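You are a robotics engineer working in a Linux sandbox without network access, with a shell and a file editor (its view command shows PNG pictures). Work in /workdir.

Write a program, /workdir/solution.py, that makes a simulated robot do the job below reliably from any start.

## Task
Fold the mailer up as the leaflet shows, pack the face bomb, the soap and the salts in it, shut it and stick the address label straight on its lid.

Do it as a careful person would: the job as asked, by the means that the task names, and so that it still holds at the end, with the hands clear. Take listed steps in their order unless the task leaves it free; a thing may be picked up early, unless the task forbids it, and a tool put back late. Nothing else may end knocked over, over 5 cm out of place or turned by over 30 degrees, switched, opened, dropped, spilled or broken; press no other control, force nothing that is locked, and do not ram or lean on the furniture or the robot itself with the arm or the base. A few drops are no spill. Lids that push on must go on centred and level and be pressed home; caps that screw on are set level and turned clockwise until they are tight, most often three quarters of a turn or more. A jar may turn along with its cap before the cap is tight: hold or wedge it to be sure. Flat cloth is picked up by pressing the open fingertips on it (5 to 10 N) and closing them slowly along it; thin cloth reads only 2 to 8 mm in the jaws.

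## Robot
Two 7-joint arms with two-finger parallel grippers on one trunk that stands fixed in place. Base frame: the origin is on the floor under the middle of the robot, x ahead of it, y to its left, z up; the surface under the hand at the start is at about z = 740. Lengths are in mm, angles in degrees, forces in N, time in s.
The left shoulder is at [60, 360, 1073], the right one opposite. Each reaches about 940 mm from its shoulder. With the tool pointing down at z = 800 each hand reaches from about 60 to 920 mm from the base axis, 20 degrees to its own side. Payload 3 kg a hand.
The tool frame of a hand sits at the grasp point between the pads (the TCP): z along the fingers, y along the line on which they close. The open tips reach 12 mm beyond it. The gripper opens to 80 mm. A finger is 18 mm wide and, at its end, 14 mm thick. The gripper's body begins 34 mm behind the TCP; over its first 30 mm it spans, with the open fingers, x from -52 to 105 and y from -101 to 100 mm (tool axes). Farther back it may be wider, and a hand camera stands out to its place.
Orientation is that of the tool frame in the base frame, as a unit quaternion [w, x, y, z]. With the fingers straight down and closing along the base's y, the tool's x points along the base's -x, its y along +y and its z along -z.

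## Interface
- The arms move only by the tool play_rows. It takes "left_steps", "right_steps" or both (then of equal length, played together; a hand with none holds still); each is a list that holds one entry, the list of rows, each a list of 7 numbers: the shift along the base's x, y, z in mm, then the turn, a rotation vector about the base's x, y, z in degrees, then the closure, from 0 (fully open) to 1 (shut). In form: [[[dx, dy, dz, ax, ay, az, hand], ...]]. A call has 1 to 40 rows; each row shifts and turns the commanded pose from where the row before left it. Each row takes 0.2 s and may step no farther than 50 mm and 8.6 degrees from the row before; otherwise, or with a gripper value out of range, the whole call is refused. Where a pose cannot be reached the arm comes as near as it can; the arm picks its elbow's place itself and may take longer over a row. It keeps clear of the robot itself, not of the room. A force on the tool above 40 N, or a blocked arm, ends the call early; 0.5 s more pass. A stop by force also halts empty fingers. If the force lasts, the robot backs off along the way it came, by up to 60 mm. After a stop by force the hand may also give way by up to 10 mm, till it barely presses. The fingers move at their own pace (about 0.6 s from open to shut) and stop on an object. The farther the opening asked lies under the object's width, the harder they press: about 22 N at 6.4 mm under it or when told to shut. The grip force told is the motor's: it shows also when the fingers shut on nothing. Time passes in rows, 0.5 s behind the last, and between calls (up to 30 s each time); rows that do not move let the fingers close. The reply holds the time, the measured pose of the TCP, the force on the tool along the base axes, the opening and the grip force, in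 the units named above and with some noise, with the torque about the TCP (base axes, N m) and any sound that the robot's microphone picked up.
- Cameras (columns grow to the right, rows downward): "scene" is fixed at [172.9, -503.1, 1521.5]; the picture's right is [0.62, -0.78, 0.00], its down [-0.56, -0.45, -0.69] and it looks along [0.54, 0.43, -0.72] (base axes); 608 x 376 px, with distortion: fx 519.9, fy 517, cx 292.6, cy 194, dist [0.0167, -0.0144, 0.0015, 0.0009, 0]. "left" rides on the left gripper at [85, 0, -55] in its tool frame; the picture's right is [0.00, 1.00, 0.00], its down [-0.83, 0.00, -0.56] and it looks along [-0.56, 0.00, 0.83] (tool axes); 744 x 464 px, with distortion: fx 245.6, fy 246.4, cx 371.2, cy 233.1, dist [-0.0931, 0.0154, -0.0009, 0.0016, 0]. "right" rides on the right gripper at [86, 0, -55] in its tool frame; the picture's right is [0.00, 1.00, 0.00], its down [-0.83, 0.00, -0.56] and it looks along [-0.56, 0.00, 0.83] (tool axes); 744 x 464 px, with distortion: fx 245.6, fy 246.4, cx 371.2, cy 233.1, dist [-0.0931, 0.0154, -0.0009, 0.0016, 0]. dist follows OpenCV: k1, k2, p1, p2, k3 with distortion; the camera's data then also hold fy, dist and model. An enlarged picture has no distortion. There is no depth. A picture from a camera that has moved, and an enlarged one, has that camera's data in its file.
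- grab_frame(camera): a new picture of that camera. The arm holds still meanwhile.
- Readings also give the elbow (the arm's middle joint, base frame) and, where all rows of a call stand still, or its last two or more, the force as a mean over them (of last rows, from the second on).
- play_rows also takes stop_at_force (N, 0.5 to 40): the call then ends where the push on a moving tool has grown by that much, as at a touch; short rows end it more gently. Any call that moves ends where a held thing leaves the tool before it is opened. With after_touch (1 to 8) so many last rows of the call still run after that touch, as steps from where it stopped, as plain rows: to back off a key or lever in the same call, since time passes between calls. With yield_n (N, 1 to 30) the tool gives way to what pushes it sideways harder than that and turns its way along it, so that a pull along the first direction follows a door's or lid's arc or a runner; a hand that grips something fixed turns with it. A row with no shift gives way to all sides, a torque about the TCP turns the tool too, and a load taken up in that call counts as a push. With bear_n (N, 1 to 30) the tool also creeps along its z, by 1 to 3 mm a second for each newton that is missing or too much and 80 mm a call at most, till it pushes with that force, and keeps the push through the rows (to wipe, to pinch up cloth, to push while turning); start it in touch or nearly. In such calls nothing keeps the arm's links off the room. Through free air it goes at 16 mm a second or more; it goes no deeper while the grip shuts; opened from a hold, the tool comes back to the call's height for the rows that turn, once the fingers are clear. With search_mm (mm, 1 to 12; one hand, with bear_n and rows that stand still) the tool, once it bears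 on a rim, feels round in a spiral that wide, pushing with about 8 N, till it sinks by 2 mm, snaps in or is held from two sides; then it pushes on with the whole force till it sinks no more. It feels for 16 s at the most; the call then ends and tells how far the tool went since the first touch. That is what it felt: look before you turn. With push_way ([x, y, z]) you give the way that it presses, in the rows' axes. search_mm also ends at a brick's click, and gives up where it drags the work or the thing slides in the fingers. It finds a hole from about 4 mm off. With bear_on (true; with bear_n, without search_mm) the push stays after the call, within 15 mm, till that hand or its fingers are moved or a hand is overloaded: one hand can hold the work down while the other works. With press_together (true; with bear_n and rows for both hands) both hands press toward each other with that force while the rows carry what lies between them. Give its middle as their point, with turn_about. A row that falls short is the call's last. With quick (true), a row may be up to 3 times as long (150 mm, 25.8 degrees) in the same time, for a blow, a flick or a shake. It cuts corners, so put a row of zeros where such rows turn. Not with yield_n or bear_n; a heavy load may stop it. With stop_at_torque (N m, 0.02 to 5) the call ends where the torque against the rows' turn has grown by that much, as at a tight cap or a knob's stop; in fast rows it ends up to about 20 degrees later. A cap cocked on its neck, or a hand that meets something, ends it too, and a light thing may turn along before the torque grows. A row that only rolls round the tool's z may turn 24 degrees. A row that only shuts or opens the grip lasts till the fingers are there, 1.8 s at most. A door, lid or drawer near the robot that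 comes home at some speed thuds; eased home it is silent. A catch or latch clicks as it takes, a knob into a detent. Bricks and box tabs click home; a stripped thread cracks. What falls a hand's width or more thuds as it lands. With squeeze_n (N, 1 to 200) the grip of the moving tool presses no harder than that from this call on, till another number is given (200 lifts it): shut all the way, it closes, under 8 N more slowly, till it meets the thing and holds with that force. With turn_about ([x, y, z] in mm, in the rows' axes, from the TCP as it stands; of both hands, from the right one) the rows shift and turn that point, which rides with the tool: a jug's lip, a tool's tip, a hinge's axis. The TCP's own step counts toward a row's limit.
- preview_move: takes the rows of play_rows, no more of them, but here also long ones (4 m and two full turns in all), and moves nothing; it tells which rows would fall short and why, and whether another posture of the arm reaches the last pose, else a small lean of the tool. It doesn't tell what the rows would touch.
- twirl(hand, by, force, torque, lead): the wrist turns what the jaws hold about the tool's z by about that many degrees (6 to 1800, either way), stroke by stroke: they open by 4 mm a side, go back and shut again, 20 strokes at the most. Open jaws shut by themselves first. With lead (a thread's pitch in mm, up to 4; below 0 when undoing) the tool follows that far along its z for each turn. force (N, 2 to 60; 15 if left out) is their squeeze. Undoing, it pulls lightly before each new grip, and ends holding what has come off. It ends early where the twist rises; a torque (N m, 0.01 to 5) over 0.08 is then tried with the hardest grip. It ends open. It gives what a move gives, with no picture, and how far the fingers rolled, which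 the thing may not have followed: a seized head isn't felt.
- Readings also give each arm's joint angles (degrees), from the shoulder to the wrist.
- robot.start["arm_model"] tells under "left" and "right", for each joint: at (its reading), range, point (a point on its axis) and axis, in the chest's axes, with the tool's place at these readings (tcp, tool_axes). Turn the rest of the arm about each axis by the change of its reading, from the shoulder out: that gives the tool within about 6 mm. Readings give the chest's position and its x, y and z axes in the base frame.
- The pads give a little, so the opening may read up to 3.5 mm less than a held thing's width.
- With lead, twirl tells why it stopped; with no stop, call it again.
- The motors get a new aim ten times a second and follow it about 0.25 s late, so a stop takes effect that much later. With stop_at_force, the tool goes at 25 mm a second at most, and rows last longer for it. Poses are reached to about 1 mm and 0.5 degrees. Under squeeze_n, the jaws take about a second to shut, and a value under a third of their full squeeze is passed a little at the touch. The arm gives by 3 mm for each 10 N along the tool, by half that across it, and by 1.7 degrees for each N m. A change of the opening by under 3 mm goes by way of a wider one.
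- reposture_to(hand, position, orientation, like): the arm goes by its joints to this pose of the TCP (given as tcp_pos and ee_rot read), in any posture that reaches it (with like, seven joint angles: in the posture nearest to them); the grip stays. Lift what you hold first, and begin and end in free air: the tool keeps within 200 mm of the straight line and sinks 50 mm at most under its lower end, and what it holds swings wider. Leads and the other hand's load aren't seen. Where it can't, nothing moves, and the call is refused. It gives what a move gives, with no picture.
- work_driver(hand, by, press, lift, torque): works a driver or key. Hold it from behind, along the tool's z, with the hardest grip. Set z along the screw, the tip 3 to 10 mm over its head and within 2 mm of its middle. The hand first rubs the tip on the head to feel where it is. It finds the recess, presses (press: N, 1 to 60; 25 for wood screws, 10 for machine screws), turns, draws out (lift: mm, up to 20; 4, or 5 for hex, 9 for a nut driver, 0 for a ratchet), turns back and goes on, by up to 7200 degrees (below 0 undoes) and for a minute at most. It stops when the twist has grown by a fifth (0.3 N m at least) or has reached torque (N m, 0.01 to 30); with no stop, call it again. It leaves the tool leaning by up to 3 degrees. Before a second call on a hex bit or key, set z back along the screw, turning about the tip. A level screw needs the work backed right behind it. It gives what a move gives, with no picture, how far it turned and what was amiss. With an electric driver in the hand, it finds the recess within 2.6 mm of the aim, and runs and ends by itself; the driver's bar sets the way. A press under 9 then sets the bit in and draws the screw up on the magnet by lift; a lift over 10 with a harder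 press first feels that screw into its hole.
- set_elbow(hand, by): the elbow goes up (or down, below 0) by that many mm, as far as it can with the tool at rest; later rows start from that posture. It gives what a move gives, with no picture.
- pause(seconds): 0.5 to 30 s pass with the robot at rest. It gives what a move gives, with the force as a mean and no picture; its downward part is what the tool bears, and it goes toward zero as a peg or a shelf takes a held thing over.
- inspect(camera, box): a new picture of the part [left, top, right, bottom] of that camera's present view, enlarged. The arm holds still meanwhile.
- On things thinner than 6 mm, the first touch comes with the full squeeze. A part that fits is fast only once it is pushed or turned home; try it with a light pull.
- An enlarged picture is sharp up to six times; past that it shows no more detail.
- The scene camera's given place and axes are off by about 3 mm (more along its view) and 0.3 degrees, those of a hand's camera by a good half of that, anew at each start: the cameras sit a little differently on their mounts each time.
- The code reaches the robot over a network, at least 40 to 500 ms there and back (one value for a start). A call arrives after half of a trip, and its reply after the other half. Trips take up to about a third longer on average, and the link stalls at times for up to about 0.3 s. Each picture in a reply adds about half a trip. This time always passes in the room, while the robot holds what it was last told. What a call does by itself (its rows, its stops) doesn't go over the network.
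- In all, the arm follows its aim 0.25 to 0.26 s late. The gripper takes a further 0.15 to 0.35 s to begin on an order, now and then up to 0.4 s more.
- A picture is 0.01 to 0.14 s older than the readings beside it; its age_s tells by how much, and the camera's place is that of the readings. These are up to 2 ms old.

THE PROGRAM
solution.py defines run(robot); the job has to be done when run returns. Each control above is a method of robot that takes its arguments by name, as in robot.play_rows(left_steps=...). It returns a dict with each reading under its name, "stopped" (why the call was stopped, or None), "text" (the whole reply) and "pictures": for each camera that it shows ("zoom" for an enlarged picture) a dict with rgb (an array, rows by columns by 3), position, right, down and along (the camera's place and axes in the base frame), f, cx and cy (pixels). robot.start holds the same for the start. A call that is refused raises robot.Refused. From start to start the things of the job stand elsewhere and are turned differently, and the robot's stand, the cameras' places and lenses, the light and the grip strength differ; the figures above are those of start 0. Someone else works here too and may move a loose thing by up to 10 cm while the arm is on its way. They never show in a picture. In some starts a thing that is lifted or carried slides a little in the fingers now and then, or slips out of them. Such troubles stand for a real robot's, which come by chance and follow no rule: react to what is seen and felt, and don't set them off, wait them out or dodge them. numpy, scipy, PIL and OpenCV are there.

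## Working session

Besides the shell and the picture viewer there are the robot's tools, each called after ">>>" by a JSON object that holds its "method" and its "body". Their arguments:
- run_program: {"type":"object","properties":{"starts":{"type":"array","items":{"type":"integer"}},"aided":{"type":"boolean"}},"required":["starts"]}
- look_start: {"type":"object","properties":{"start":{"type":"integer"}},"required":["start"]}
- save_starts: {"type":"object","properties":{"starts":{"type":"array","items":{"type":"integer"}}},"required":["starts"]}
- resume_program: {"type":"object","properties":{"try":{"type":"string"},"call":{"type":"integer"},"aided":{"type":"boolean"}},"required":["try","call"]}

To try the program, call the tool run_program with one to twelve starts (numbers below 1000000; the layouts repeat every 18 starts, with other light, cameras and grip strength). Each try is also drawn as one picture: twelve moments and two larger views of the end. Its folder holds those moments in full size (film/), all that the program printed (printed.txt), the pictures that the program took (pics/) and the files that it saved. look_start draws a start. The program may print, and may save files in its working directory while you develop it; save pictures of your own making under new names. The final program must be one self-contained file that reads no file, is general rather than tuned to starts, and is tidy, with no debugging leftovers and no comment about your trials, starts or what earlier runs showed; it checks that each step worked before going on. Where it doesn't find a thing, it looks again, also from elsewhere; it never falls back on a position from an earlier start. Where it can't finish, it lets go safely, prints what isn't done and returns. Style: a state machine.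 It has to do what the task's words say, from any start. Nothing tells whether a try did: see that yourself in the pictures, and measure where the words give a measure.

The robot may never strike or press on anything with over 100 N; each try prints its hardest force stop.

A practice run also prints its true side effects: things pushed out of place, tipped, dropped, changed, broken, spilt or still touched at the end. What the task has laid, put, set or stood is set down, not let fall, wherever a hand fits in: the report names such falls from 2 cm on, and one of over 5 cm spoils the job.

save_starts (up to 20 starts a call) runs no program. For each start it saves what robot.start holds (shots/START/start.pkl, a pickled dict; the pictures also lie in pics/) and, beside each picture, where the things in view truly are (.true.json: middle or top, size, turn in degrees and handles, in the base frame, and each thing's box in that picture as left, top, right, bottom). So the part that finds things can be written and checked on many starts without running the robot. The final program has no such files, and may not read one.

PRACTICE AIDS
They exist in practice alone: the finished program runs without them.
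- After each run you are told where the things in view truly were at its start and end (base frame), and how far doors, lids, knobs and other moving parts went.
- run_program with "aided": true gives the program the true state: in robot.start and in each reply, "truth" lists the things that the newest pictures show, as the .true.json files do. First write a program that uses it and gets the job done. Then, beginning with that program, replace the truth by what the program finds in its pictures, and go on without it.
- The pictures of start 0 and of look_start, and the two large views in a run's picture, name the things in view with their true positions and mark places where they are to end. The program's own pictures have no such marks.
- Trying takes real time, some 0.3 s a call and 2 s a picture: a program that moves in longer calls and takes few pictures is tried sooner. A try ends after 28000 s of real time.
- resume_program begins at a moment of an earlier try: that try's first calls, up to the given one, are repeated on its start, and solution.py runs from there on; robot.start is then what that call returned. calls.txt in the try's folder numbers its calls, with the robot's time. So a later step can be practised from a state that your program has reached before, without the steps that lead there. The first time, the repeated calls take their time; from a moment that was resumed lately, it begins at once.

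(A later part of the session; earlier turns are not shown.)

```bash
cd /workdir; ls; wc -l src/s*.py; cat mk
```

```text
dev
ed.py
jl
last
lg
log
mk
mont.py
pics
runs
shots
solution.py
src
start0
  253 src/s1_geometry.py
  269 src/s2_vision.py
  145 src/s3_arms.py
  161 src/s4_bench.py
  567 src/s5_steps.py
   71 src/s6_job.py
   10 src/sv.py
 1476 total
#!/usr/bin/env python3
"""mk [final] [extra.py] [@run:call] [=until]  -> solution.py"""
import sys,pickle,glob,os
os.chdir('/workdir/src'); out=''.join(open(f).read().rstrip('\n')+'\n\n\n' for f in sorted(glob.glob('s[0-9]*.py'))).rstrip('\n')+'\n'
if 'final' in sys.argv: out=''.join(l for l in out.splitlines(True) if '"DEV' not in l)
if 'final' not in sys.argv: out+=open('d_spy.py').read()
for a in sys.argv[1:]:
    if a[0]=='@':
        run,n=a[1:].split(':'); d=glob.glob('/workdir/runs/%03d_start%s'%(int(run.split('_')[0]),(run+'_*').split('_')[1]))[0]
        e=[e for e in pickle.load(open(d+'/S.pkl','rb'))['states'] if str(e['n'])==n or e['state']==n][0]
        out+='RESUME=%r\n'%e; print(os.path.basename(d),e['n'],e['state'])
    elif a=='truth': out+='TRUTH=True\n'
    elif a[0]=='=': out+='UNTIL=%r\n'%a[1:]
    elif a.endswith('.py'): out+=open(a).read()
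open('../solution.py','w').write(out); compile(out,'solution.py','exec')
import dis,builtins
g={}; exec(out,g)
def walk(c):
    for i in dis.get_instructions(c):
        if i.opname=='LOAD_GLOBAL' and i.argval not in g and not hasattr(builtins,i.argval) and i.argval!='trial': print('UNDEFINED',i.argval,c.co_name)
    for k in c.co_consts:
        if hasattr(k,'co_code'): walk(k)
walk(compile(out,'s','exec'))
```

```bash
cd /workdir; cat src/s1_geometry.py src/s3_arms.py
```

```text
"""Fold a mailer, pack three goods in it, shut it and stick the address label on its lid.

Lengths are in mm, angles in degrees, forces in N. Places on the mailer are given as (u, v, z):
from the middle of its base toward its right wall, toward its lid, and up from the table.
"""
import re
from collections import Counter, namedtuple
from copy import copy
from functools import partial
from itertools import product

import cv2
import numpy as np
from scipy.optimize import least_squares
from scipy.spatial.transform import Rotation

L, R = "left", "right"
HANDS = (L, R)
OTHER = {L: R, R: L}
SIDE = {L: -1, R: 1}
TABLE = 740.0
SHOULDER = {L: (60.0, 360.0), R: (60.0, -360.0)}

# Points on the end of the fingers, in tool axes. The toe is on the camera's side.
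TIP, TOE, HEEL = (0, 0, 12.2), (8.7, 0, 12.2), (-8.7, 0, 12.2)
FINGER = 14.0


class Trouble(Exception):
    """A step did not go as planned. back_to names an earlier step that has to be done again."""

    def __init__(self, message, back_to=None):
        super().__init__(message)
        self.back_to = back_to


# ------------------------------------------------------------------------------ geometry

def vec(*values):
    return np.array(values, float)


def sin(angle):
    return np.sin(np.radians(angle))


def cos(angle):
    return np.cos(np.radians(angle))


def bearing(x, y):
    return np.degrees(np.arctan2(y, x))


def wrap(angle, period=360):
    return (angle + period / 2) % period - period / 2


def unit(vectors):
    return vectors / (np.linalg.norm(vectors, axis=-1, keepdims=True) + 1e-9)


def dot(a, b):
    return (a * b).sum(-1)


X, Y, Z = np.eye(3)


def rot(axis, angle=1.0):
    return cv2.Rodrigues(np.radians(angle) * np.asarray(axis, float))[0]


def turn_between(a, b):
    """The rotation vector, in degrees, from pose a to pose b."""
    return np.degrees(Rotation.from_matrix(b.axes @ a.axes.T).as_rotvec())


def rectangle(u0, u1, v0, v1):
    return [(u0, v0), (u1, v0), (u1, v1), (u0, v1)]


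class Pose(namedtuple("Pose", "place axes width")):
    """Where a hand's TCP is, how the tool is turned and how far the jaws are open."""

    def by(self, shift):
        return self._replace(place=self.place + shift)

    def up(self, height):
        return self.by(height * Z)

    def grip(self, width):
        return self._replace(width=width)

    def turned(self, about, axis, angle):
        turn = rot(axis, angle)
        return Pose(about + turn @ (self.place - about), turn @ self.axes, self.width)

    def point(self, local):
        return np.asarray(local) @ self.axes.T + self.place


class Frame:
    """Level axes on the table. With side -1, all that is given in them is mirrored in u."""

    def __init__(self, x, y, yaw, side=1):
        self.origin, self.yaw, self.side = vec(x, y, TABLE), yaw, side
        self.axes = rot(Z, yaw)

    def shift(self, u, v, z=0):
        return self.axes @ vec(self.side * u, v, z)

    def point(self, u, v, z=0):
        return self.origin + self.shift(u, v, z)

    def local(self, point):
        return (point - self.origin) @ self.axes

    def __call__(self, u, v, z, head=-90, pitch=0, roll=0, width=0, at=TIP):
        """The pose that brings the tool's point `at` to (u, v, z).

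        head is the side that the camera is on, counted from +u. pitch leans the wrist toward
        the camera, roll toward the side 90 degrees anticlockwise from it.
        """
        if self.side < 0:
            head, roll, at = 180 - head, -roll, vec(1, -1, 1) * at
        axes = rot(Z, self.yaw + head) @ rot(Y, pitch) @ rot(X, 180 - roll)
        return Pose(self.point(u, v, z) - axes @ vec(*at), axes, width)


ROOM = Frame(0, 0, 0)


def hand_parts(pose):
    """The convex parts of a hand, each as points all over it."""
    wrist = [(55 * cos(a), 55 * sin(a), z) for a in range(0, 360, 45) for z in (-110, -270)]
    camera = [(x, y, z) for x, z in ((99, -49), (113, -69), (92, -83), (78, -63)) for y in (-13, 13)]
    finger = ((0, 12.2), (FINGER, 12.2), (26, -34), (0, -34))
    parts = [product((-22, 22), (-101, 101), (-34, -100)), product((-52, -30), (-17, 17), (-45, -80)), camera, wrist]
    parts += [[(x, side * (pose.width / 2 + y), z) for x in (-9, 9) for y, z in finger] for side in (-1, 1)]
    corners = [pose.point(vec(*part)) for part in parts]
    return [np.linspace(part, part[:, None], 9).reshape(-1, 3) for part in corners]


# ------------------------------------------------------------------------------ the mailer

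# A panel hangs on its parent by a crease that lies `at` along `out` in the flat blank.
Panel = namedtuple("Panel", "parent out at outline")
CARD = 3.0
LID_HINGE, LID_LENGTH, LID_TOP = vec(54, 59.5), 104.5, 60.0


def cut_blank():
    """The mailer's panels, each with its outline in the flat blank, anticlockwise."""
    def mirrored(outline, su, sv=1):
        return [(su * u, sv * v) for u, v in outline][::su * sv]

    flap = [(82.5, 216.5), (82.5, 248), (77, 262), (62.5, 268)]
    ear = [(95, 57), (141, 57), (145, 61), (144.5, 94), (119, 108), (95, 110)]
    wing = [(87, 115), (95, 116), (103, 119), (111, 125), (120, 134), (129, 147), (136, 159),
            (136, 193), (87, 210)]
    inner = [(163, -51.5), (219, -48.3), (219, 48.3), (163, 51.5)]
    panels = {"base": Panel(None, None, 0, rectangle(-98.2, 98.2, -54, 54)),
              "front wall": Panel("base", -Y, 54, rectangle(-95, 95, -112, -54)),
              "back wall": Panel("base", Y, 54, rectangle(-95, 95, 54, 112)),
              "lid": Panel("back wall", Y, 112, rectangle(-87, 87, 112, 216.5)),
              "flap": Panel("lid", Y, 216.5, flap + mirrored(flap, -1))}
    for name, side in SIDE.items():
        for part, parent, at, outline in (
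                ("front ear", "front wall", 95, mirrored(ear, 1, -1)),
                ("back ear", "back wall", 95, ear),
                ("wing", "lid", 87, wing),
                ("outer wall", "base", 98.2, rectangle(98.2, 156.2, -55.5, 55.5)),
                ("wall top", name + " outer wall", 156.2, rectangle(156.2, 163, -51.5, 51.5)),
                ("inner wall", name + " wall top", 163, inner)):
            panels[f"{name} {part}"] = Panel(parent, side * X, at, mirrored(outline, side))
    return panels


PANELS = cut_blank()
NAMES = list(PANELS)
SPOT = ("x", "y", "yaw")


def borders(outline):
    """The outward normals of a convex outline's sides, and their distances from the origin."""
    corners = vec(*outline)
    normals = unit((np.roll(corners, -1, 0) - corners) @ [[0, -1], [1, 0]])
    return normals, dot(normals, corners)


BORDERS = [borders(panel.outline) for panel in PANELS.values()]


def outside(border, points):
    """How far points lie outside a convex outline; below 0 within it."""
    return (points[..., :2] @ border[0].T - border[1]).max(-1)


def sample_rims(step=4.0):
    """Points along all cut edges and creases: panel, place, outward normal, whether it is cut."""
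    rows = []
    for index, panel in enumerate(PANELS.values()):
        corners = vec(*panel.outline)
        for a, b, normal in zip(corners, np.roll(corners, -1, 0), BORDERS[index][0]):
            count = int(np.linalg.norm(b - a) / step)
            for place in (a + (b - a) * (k + 0.5) / count for k in range(count)):
                joins = [i for i, border in enumerate(BORDERS) if outside(border, place + normal / 2) < 0]
                if not joins or joins[0] < index:
                    rows.append((index, (*place, 0), (*normal, 0), not joins))
    return [np.array(column) for column in zip(*rows)]


RIM_PANEL, RIM_PLACE, RIM_NORMAL, RIM_CUT = sample_rims()


class Mailer(dict):
    """The mailer's place (x, y, yaw) and the angle of each crease, by its panel's name.

    "rock" is how far the base has risen about its back edge, outweighed by a half-raised lid.
    """

    def __missing__(self, name):
        return 0.0

    def changed(self, values):
        return Mailer({**self, **dict(values)})

    def spot(self):
        return vec(*(self[key] for key in SPOT))

    def frame(self, hand=R):
        """Its axes, mirrored for the left hand, so that +u is on that hand's side."""
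        return Frame(*self.spot(), SIDE[hand])

    def panels(self):
        """For each panel, the turn and the shift that take it from the flat blank into the room."""
        frame = self.frame()
        rocked = frame.axes @ rot(X, -self["rock"])
        placed = {"base": (rocked, frame.point(0, 54, CARD / 2) - rocked @ Y * 54)}
        for name in NAMES[1:]:
            parent, out, at, _ = PANELS[name]
            turn, shift = placed[parent]
            folded = turn @ rot((out[1], -out[0], 0), self[name] + (name == "back wall") * self["rock"])
            placed[name] = folded, shift + (turn - folded) @ out * at
        return [np.array(column) for column in zip(*placed.values())]

    def point(self, name, u, v):
        """Where a panel's point (u, v) of the flat blank is now, in the mailer's axes."""
        turn, shift = (column[NAMES.index(name)] for column in self.panels())
        return self.frame().local(turn @ vec(u, v, 0) + shift)


# ------------------------------------------------------------------------------ moving

STIFFNESS = vec(4, 4, 2.6)
ELBOW_OUT = [-75, 64, 103, 143, -66, 60, 10]


class Arms:
    """Moves the hands along ways, and keeps their commanded poses and the latest readings.

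    A way is a list of poses. A number in it sets the speed, in mm/s, from there on.
    """

    def __init__(self, robot):
        self.robot, self.reading, self.clicks = robot, robot.start, 0
        self.aim = {hand: self.pose(hand) for hand in HANDS}
        self.mounts = {camera: np.zeros(6) for camera in (L, R, "scene")}

    def pose(self, hand):
        w, x, y, z = self.reading[f"{hand}_ee_rot"]
        return Pose(vec(*self.reading[f"{hand}_tcp_pos"]), Rotation.from_quat([x, y, z, w]).as_matrix(),
                    self.reading[f"{hand}_width"])

    def force(self, hand):
        return vec(*self.reading.get(f"{hand}_mean force", self.reading[f"{hand}_force"]))

    def lag(self, hand):
        """How far the hand has fallen short of its commanded place."""
        return self.aim[hand].place - self.pose(hand).place

    def view(self, camera):
        picture = self.robot.grab_frame(camera=camera)["pictures"][camera]
        return View(picture, self.mounts[camera], [self.pose(hand) for hand in HANDS])

    def note(self, reply):
        self.reading = reply
        self.clicks += "".join(re.findall("heard:.*", reply["text"])).count("click")
        return reply

    def pause(self, seconds):
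        self.note(self.robot.pause(seconds=seconds))

    def adopt(self, hand):
        """The robot has made the measured pose the commanded one."""
        self.aim[hand] = self.pose(hand).grip(self.aim[hand].width)

    def rows(self, hand, way, speed, spin):
        """The pose at the end of each row of a way."""
        last, poses = self.aim[hand], []
        for goal in way:
            if not isinstance(goal, Pose):
                speed = goal
                continue
            shift, turn = goal.place - last.place, turn_between(last, goal)
            count = max(1, int(np.ceil(max(np.linalg.norm(shift) / speed, np.linalg.norm(turn) / spin) / 0.2)))
            poses += [Pose(last.place + shift * share, rot(turn, share) @ last.axes, goal.width)
                      for share in np.arange(1, count + 1) / count]
            last = goal
        return poses

    def steps(self, poses):
        """The robot's arguments for rows that end at these poses."""
        def step(a, b):
            return vec(*(b.place - a.place), *turn_between(a, b), np.clip(1 - b.width / 80, 0, 1)).tolist()

        return {f"{hand}_steps": [list(map(step, [self.aim[hand], *way], way))] for hand, way in poses.items()}

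    def move(self, hand, *way, **options):
        return self.move_both({hand: way}, **options)

    def move_both(self, ways, speed=240, spin=42, rest=0, patience=2.0, exact=True, **options):
        """Follow the ways together, then stand for `rest` rows. False if it ended early.

        After a jolt both hands take up their poses again and go on, as long as patience lasts.
        """
        rows = {hand: self.rows(hand, way, speed, spin) for hand, way in ways.items()}
        count, done = max(map(len, rows.values())) + rest, 0
        rows = {hand: way + way[-1:] * (count - len(way)) for hand, way in rows.items()}
        while done < count:
            part = {hand: way[done:done + 40] for hand, way in rows.items()}
            reply = self.note(self.robot.play_rows(**self.steps(part), **options))
            self.aim.update({hand: way[-1] for hand, way in part.items()})
            if reply["stopped"]:
                still = {hand: [self.aim[hand]] for hand in HANDS if hand not in ways}
                for hand in HANDS:
                    self.adopt(hand)
                if "as was asked" in reply["stopped"]:
                    return False
                row = re.search(r"row (\d+)", reply["stopped"])
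                patience -= 0.25 if "held thing" in reply["stopped"] else 1.5
                if not row or patience < 0:
                    raise Trouble(reply["stopped"])
                done = max(0, done + int(row[1]) - 3)
                if still:
                    self.move_both(still, speed=12, rest=1, patience=patience)
                self.move_both({hand: [rows[hand][done]] for hand in rows}, speed=30, patience=patience)
                continue
            short = [hand for hand in ways if f"{hand} hand out of reach" in reply["text"]]
            for hand in short:
                self.adopt(hand)
            if short and exact:
                raise Trouble(f"the {short[0]} hand cannot reach")
            if short:
                return False
            done += 40
        return True

    def press(self, hand, pose, force, brace=0):
        """Bear down at a pose, and lean sideways with `brace` against what the other hand will do."""
        self.move(hand, pose.up(4), 10, pose.up(-5), rest=2)
        for braced in (0, 1, 1, 1):
            excess = self.force(hand) - force * Z - braced * brace
            if braced and np.abs(excess).max() < 1.5:
                break
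            self.move(hand, 8, self.aim[hand].by(excess / STIFFNESS), rest=2)

    def slack(self, hand):
        """The pose at which a hand would bear no load."""
        return self.aim[hand].by(self.force(hand) / STIFFNESS)

    def ease(self, hand, *way):
        """Take the load off a hand slowly, then go on."""
        self.move(hand, 12, self.slack(hand), self.slack(hand).up(4), 240, *way)

    def back_off(self, hand):
        """Get a hand clear of whatever it is at: back along its fingers, then up."""
        self.adopt(hand)
        pose = self.aim[hand]
        if pose.place[2] < TABLE + 220:
            back = pose.by(-45 * pose.axes[:, 2])
            self.move(hand, 15, self.slack(hand), 60, back, 150, back.up(TABLE + 240 - back.place[2]),
                      patience=5, exact=False)

    def park(self, poses):
        """Take hands to poses beside the mailer, elbows out, so that the wrists stay well bent."""
        self.move_both({hand: [pose] for hand, pose in poses.items()}, exact=False)
        for hand, pose in poses.items():
            drift = np.abs(vec(*self.reading[f"{hand}_joint angles"]) - ELBOW_OUT)[[1, 4, 5]]
            if drift.max() > 9 or not np.allclose(self.aim[hand].place, pose.place):
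                x, y, z, w = Rotation.from_matrix(pose.axes).as_quat().tolist()
                reply = self.note(self.robot.reposture_to(hand=hand, position=pose.place.tolist(),
                                                          orientation=[w, x, y, z], like=ELBOW_OUT))
                self.aim[hand] = pose
                if reply["stopped"]:
                    self.adopt(hand)
                    raise Trouble(reply["stopped"])
```

```bash
cd /workdir; cat src/s4_bench.py src/s6_job.py src/d_spy.py
```

```text
# ------------------------------------------------------------------------------ the workbench

BLANK_MIDDLE = (0, 45)
# What the mailer and the hands keep clear of: the tray, the feeder and the far part of the table.
TRAY_BORDER = borders(rectangle(-132, 132, -59, 59))
OBSTACLE_BORDERS = (TRAY_BORDER, borders([(-30, -40), (30, -40), *FEEDER_OUTLINE[1:], FEEDER_OUTLINE[0]]),
                    borders(rectangle(868, 2000, -2000, 2000)))
OBSTACLE_HEIGHTS, MARGIN = (30, 80, 30), 18


class Bench:
    """What is known of the things on the table, and which hand holds the mailer."""

    def __init__(self, robot):
        self.arms = Arms(robot)
        self.mailer = self.feeder = self.tray = None
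        self.goods = {}
        self.hold, self.way_out = None, []

    def free_hands(self):
        return [hand for hand in HANDS if not self.hold or self.hold[0] != hand]

    def scan(self, wanted):
        """Look over the table, from ever more places, until all wanted things are found."""
        views = []
        for stage in (((600, 360), (600, 160)), ((480, 260),), ((720, 260),), ((520, 480),)):
            for x, y in stage:
                self.arms.move_both({hand: [ROOM(x, -SIDE[hand] * y, 300, 180, -15)] for hand in HANDS})
                views += map(self.arms.view, HANDS)
            found = {name: find(views, looks) for name, looks in wanted.items()}
            if all(found.values()):
                return found, views
        raise Trouble("cannot find the " + ", ".join(name for name in found if not found[name]))

    def look_down(self, hand, looks, rough, head=180, height=130):
        """Find a thing exactly, with the camera as nearly above it as the arm reaches."""
        shoulder = vec(*SHOULDER[hand])
        out = rough.origin[:2] - shoulder - 70 * vec(cos(head), sin(head))
        x, y = shoulder + unit(out) * min(np.linalg.norm(out), 740)
        self.arms.move(hand, ROOM(x, y, looks.height + height, head, width=80))
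        return pinpoint(self.arms.view(hand), looks, rough)

    def look(self, *names, likely=None):
        """Look at the mailer with the free hands, and measure its place and the named creases."""
        self.arms.park({hand: self.mailer.frame(hand)(150, -70, 230, -32, 12, width=80)
                        for hand in self.free_hands()})
        self.measure(names, likely)

    def measure(self, names=(), likely=None):
        guesses = [self.mailer.changed(likely), self.mailer] if likely else [self.mailer]
        self.mailer = recognise([self.arms.view(hand) for hand in HANDS], guesses, names)
        self.mailer["back wall"] += self.mailer.pop("rock", 0)

    def expect(self, angles, *others):
        """See how the creases stand that should have these angles by now, and some others."""
        self.look(*angles, *others, likely=angles)

    def gaps(self, points, spot):
        """For each obstacle, how far some points of the mailer would be from it, were the mailer at a spot."""
        frame = Frame(*spot)
        return [outside(border, obstacle.local(some @ frame.axes.T + frame.origin))
                for obstacle, border, some in zip((self.tray, self.feeder, ROOM), OBSTACLE_BORDERS, points)]

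    def crowding(self, poses=()):
        """A function of a spot (x, y, yaw): how much too near each obstacle would be.

        It counts the mailer itself and hands at these poses, which go along with the mailer.
        """
        rim = rim_points(self.mailer)[0]
        points = self.mailer.frame().local(np.vstack([rim, *(part for pose in poses for part in hand_parts(pose))]))
        low = [points[points[:, 2] < height] for height in OBSTACLE_HEIGHTS]
        low = [some[np.unique(some[:, :2] // 8, axis=0, return_index=True)[1]] for some in low]
        return lambda spot: vec(*(np.linalg.norm(np.maximum(MARGIN - gap, 0), 6) for gap in self.gaps(low, spot)))

    def better_spot(self, poses=()):
        """A spot in front of the robot with room for these poses; None if the present one will do."""
        crowding, here = self.crowding(poses), self.mailer.spot()

        def drawbacks(spot):
            x, y, yaw = spot
            nearness = np.maximum(235 - vec(*self.gaps(np.zeros((2, 3)), spot)), 0)
            return [*crowding(spot) / 2, *nearness / 15, (x - 545) / 10, y / 35, (yaw + 92 - 0.06 * y) / 3]

        fits = [least_squares(drawbacks, (545, y, yaw)) for y in (-100, 1, 100) for yaw in (-110, -90)]
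        best = min(fits, key=lambda fit: fit.cost).x
        best[2] = here[2] + wrap(best[2] - here[2])
        if np.any(np.abs(best - here) > (12, 20, 4)) or crowding(here).max() > crowding(best).max() + 8:
            return best
        return None

    def route(self, goal):
        """Spots that lead the mailer to a goal, clear of the obstacles."""
        crowding, here = self.crowding(), self.mailer.spot()
        straight = np.linspace(here, goal, int(abs(goal[2] - here[2]) / 6) + 5)

        def spots(between):
            return np.vstack([here, between.reshape(-1, 3), goal])

        def drawbacks(between):
            way = spots(between)
            middles = [(*Frame(*spot).point(*BLANK_MIDDLE)[:2], 8 * spot[2]) for spot in way]
            nearness = [np.hypot(crowding(0.6 * a + 0.4 * b), crowding(b)) for a, b in zip(way, way[1:])]
            return np.c_[np.diff(middles, axis=0) / 3, nearness].ravel()

        count = len(straight) - 2
        linked = np.kron(np.eye(count + 1, count) + np.eye(count + 1, count, -1), np.ones((6, 3)))
        return spots(least_squares(drawbacks, straight[1:-1].ravel(), jac_sparsity=linked, max_nfev=30).x)

    def pinch(self, hand, wall, poses=()):
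        """Hold the mailer by its front wall or this hand's side wall, where there is room for the poses."""
        anew = self.hold != (hand, wall)
        if anew:
            self.take_hold(hand, wall)
        goal = self.better_spot(poses)
        if goal is not None:
            self.carry(goal)
        if anew or goal is not None:
            self.look()

    def take_hold(self, hand, wall):
        if self.hold:
            self.let_go()
            self.look()
        frame = self.mailer.frame(hand)
        if wall == "front":
            grasp = frame(62, self.mailer.point("front wall", 0, -99)[1], 36, 2, 26, -4, 34)
            way = [frame(190, -70, 130, -20, 20, width=34), frame(65, -72, 100, 0, 26, -4, 34), grasp.up(40)]
        else:
            grasp = frame(95, -30, 38, -90, 25, width=44)
            way = [frame(190, -25, 120, -70, 20, width=44), grasp.up(45)]
        self.arms.move(hand, *way, 100, grasp, grasp.grip(0), 10, grasp.grip(0).up(-2), rest=2, squeeze_n=200)
        self.hold, self.way_out = (hand, wall), [grasp, *way[::-1]]
        self.check_hold()

    def carry(self, goal):
        frame = self.mailer.frame()
        way = [moved(self.way_out[0].grip(0), frame, Frame(*spot)) for spot in self.route(goal)]
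        self.arms.move(self.hold[0], 40, *(pose.up(2) for pose in way), 10, way[-1].up(-2), spin=15, rest=2)
        self.way_out = [moved(pose, frame, Frame(*goal)) for pose in self.way_out]
        self.mailer.update(zip(SPOT, goal))
        self.check_hold()

    def check_hold(self):
        hand, wall = self.hold
        if not 1.5 < self.arms.pose(hand).width < (6 if wall == "front" else 13):
            raise Trouble(f"the {hand} hand has no hold on the mailer")
        if self.arms.force(hand)[2] > 15:
            raise Trouble(f"the mailer has slid in the {hand} hand")

    def let_go(self):
        """End the hold on the mailer."""
        if self.hold:
            hand, (grasp, above, *away) = self.hold[0], self.way_out
            slack = self.arms.slack(hand)
            self.hold = None
            self.arms.move(hand, 10, slack, slack.grip(grasp.width), 100, above.by(slack.place - grasp.place), 240, *away)


def moved(pose, old, new):
    """A pose that goes along when one frame is moved onto another."""
    return pose.turned(old.origin, Z, new.yaw - old.yaw).by(new.origin - old.origin)
# ------------------------------------------------------------------------------ the state machine

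# A step's action with its arguments, and the creases that a failed attempt may leave at any angle.
Step = namedtuple("Step", "action arguments creases", defaults=((), ()))
BACK = ("back wall", "rock", "lid", "flap")
STEPS = {"survey": Step(survey),
         "place blank": Step(place_blank),
         "front crease": Step(crease_front_wall, (), ["front wall"]),
         "front wall": Step(fold_front_wall, (), ["front wall"]),
         "back crease": Step(crease_back_wall, (), BACK),
         "back wall": Step(fold_back_wall, (), BACK),
         **{f"{hand} ears": Step(fold_ears, [hand], ["back wall", f"{hand} back ear", f"{hand} front ear"])
            for hand in (R, L)},
         **{f"{hand} wall": Step(fold_side_wall, [hand], ["back wall", "lid", *side_panels(hand)]) for hand in HANDS},
         "open lid": Step(open_lid, (), ["lid"]),
         **{name: Step(pack, [name]) for name in GOODS},
         **{f"{hand} wing": Step(fold_wing, [hand], ["lid", f"{hand} wing"]) for hand in HANDS},
         "flap": Step(fold_flap, (), ["lid", "flap"]),
         "shut lid": Step(shut_lid, (), ["lid", "flap"]),
         "peel label": Step(peel_label),
         "lay label": Step(lay_label),
         "press label": Step(press_label)}
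NEXT = dict(zip(STEPS, [*list(STEPS)[1:], "done"]))
MOST_FAILURES = 5


class Job(Bench):
    """Goes through the steps. After a failure it clears the hands, looks, and tries again."""

    def __init__(self, robot):
        super().__init__(robot)
        self.state = self.pending = "survey"
        self.failures = Counter()

    def work(self):
        while self.state not in ("done", "stopped"):
            self.state = self.step()

    def step(self):
        """Do what the present state asks for, and give the next one."""
        try:
            if self.state == "recover":
                self.clear_hands()
                if self.mailer:
                    self.look(*STEPS[self.pending].creases)
                return self.pending
            if self.state == "give up":
                names = list(STEPS)
                print("Not done:", ", ".join(names[names.index(self.pending):]))
                self.clear_hands()
                return "stopped"
            STEPS[self.state].action(self, *STEPS[self.state].arguments)
            return NEXT[self.state]
        except (Trouble, self.arms.robot.Refused) as trouble:
            print(f"{self.state}: {trouble}")
            if self.state == "give up":
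                return "stopped"
            if self.state in STEPS:
                self.pending = getattr(trouble, "back_to", None) or self.state
            self.failures[self.state] += 1
            return "recover" if self.failures[self.state] < MOST_FAILURES else "give up"

    def clear_hands(self):
        """Take the working hand away, then the one that holds the mailer."""
        for hand in self.free_hands():
            self.arms.back_off(hand)
        self.let_go()


def run(robot):
    Job(robot).work()


# ---------------------------------------------------------------- development shim
import pickle, sys, time, traceback, builtins
RESUME = None; UNTIL = None; LOG = []; STATES = []; JOB = []; COUNT = [0]
def print(*a): LOG.append({'n': COUNT[0], 'say': ' '.join(map(str, a))[:420 if a[0] == 'EXC' else 130]})
def plain(o):
    if isinstance(o, Mailer): return 'Mailer(%s)' % plain(dict(o))
    if isinstance(o, Frame): return 'Frame(%r,%r,%r,%r)' % (*map(float, o.origin[:2]), float(o.yaw), o.side)
    if isinstance(o, np.ndarray): return 'np.array(%r)' % o.tolist()
    if isinstance(o, dict): return '{' + ','.join(plain(k) + ':' + plain(v) for k, v in o.items() if k not in ('robot', 'reading', 'arms', 'failures')) + '}'
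    if hasattr(o, '_fields'): return type(o).__name__ + '(' + ','.join(map(plain, o)) + ')'
    if isinstance(o, (list, tuple, set)): return type(o).__name__ + '([' + ','.join(map(plain, o)) + '])'
    return repr(o.item() if isinstance(o, np.generic) else o)
class Spy:
    def __init__(s, robot):
        s.robot, s.start, s.Refused = robot, robot.start, robot.Refused; s.keep('start', {}, robot.start)
    def keep(s, name, kw, r):
        e = {k: v for k, v in r.items() if k not in ('pictures', 'arm_model')}
        e.update(n=COUNT[0], call=name, cpu=time.process_time(), where=[(f.name, f.lineno) for f in traceback.extract_stack()[:-2] if f.filename == plain.__code__.co_filename])
        e['pictures'] = {c: dict(p, rgb=cv2.imencode('.png', np.uint8(p['rgb']))[1].tobytes()) for c, p in (r.get('pictures') or {}).items()}
        if JOB: e['mailer'] = dict(JOB[0].mailer or {}); e['mounts'] = {c: m.copy() for c, m in JOB[0].arms.mounts.items()}
        LOG.append(e)
    def __getattr__(s, name):
        def call(**kw):
            COUNT[0] += 1; r = getattr(s.robot, name)(**kw); s.keep(name, kw, r); return r
        return call
def true_mailer(truth,m):
    T={t['name'][7:].replace('tuck ','').replace('lid wing','wing'):t for t in truth or [] if t['name'].startswith('mailer')}
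    m=m.changed({n:t['now'] for n,t in T.items() if 'now' in t})
    if '' in T: m=m.changed({'x':T['']['centre'][0],'y':T['']['centre'][1],'yaw':m['yaw']+wrap(T['']['yaw']-m['yaw'])})
    piv=[n for n in T if 'pivot' in T[n] and 'ear' not in n and 'wing' not in n and (PANELS[n].parent=='base' or PANELS[n].parent in T and PANELS[PANELS[n].parent].parent in list(T)+['base'])]
    def res(x):
        k=m.changed(zip(('x','y','yaw'),x)); Rs,ts=k.panels()
        r=[(Rs[NAMES.index(n)]@(PANELS[n].out*PANELS[n].at)+ts[NAMES.index(n)]-T[n]['pivot'])[:2] for n in piv]
        return np.concatenate(r+[(x-[m['x'],m['y'],m['yaw']])*(1 if '' in T else .01)])
    return m.changed(zip(('x','y','yaw'),least_squares(res,[m['x'],m['y'],m['yaw']]).x))

_measure = Bench.measure
def measure(job, names=(), likely=None):
    before = dict(job.mailer); _measure(job, names, likely)
    LOG.append({'n': COUNT[0], 'measure': 2, 'names': names, 'before': before, 'likely': likely, 'after': dict(job.mailer)})
Bench.measure = measure
class Enough(BaseException): pass
def run(robot):
    if RESUME: COUNT[0] = RESUME['n']
    job = Job(Spy(robot)); JOB.append(job); step = job.step
    def logged():
        STATES.append({'n': COUNT[0], 'state': job.state, 'job': plain(job.__dict__), 'arms': plain(job.arms.__dict__)}); print('==', job.state)
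        if job.state == UNTIL: raise Enough()
        return step()
    if RESUME: job.__dict__.update(eval(RESUME['job'])); job.arms.__dict__.update(eval(RESUME['arms']))
    Job.step = lambda s: logged()
    try: trial(job) if 'trial' in globals() else job.work()
    except Enough: pass
    except Exception as x: print('EXC', repr(x)[:200], [f.name + ':%d' % f.lineno for f in traceback.extract_tb(x.__traceback__)][3:])
    finally: pickle.dump({'log': LOG, 'states': STATES}, open('S.pkl', 'wb'))
```

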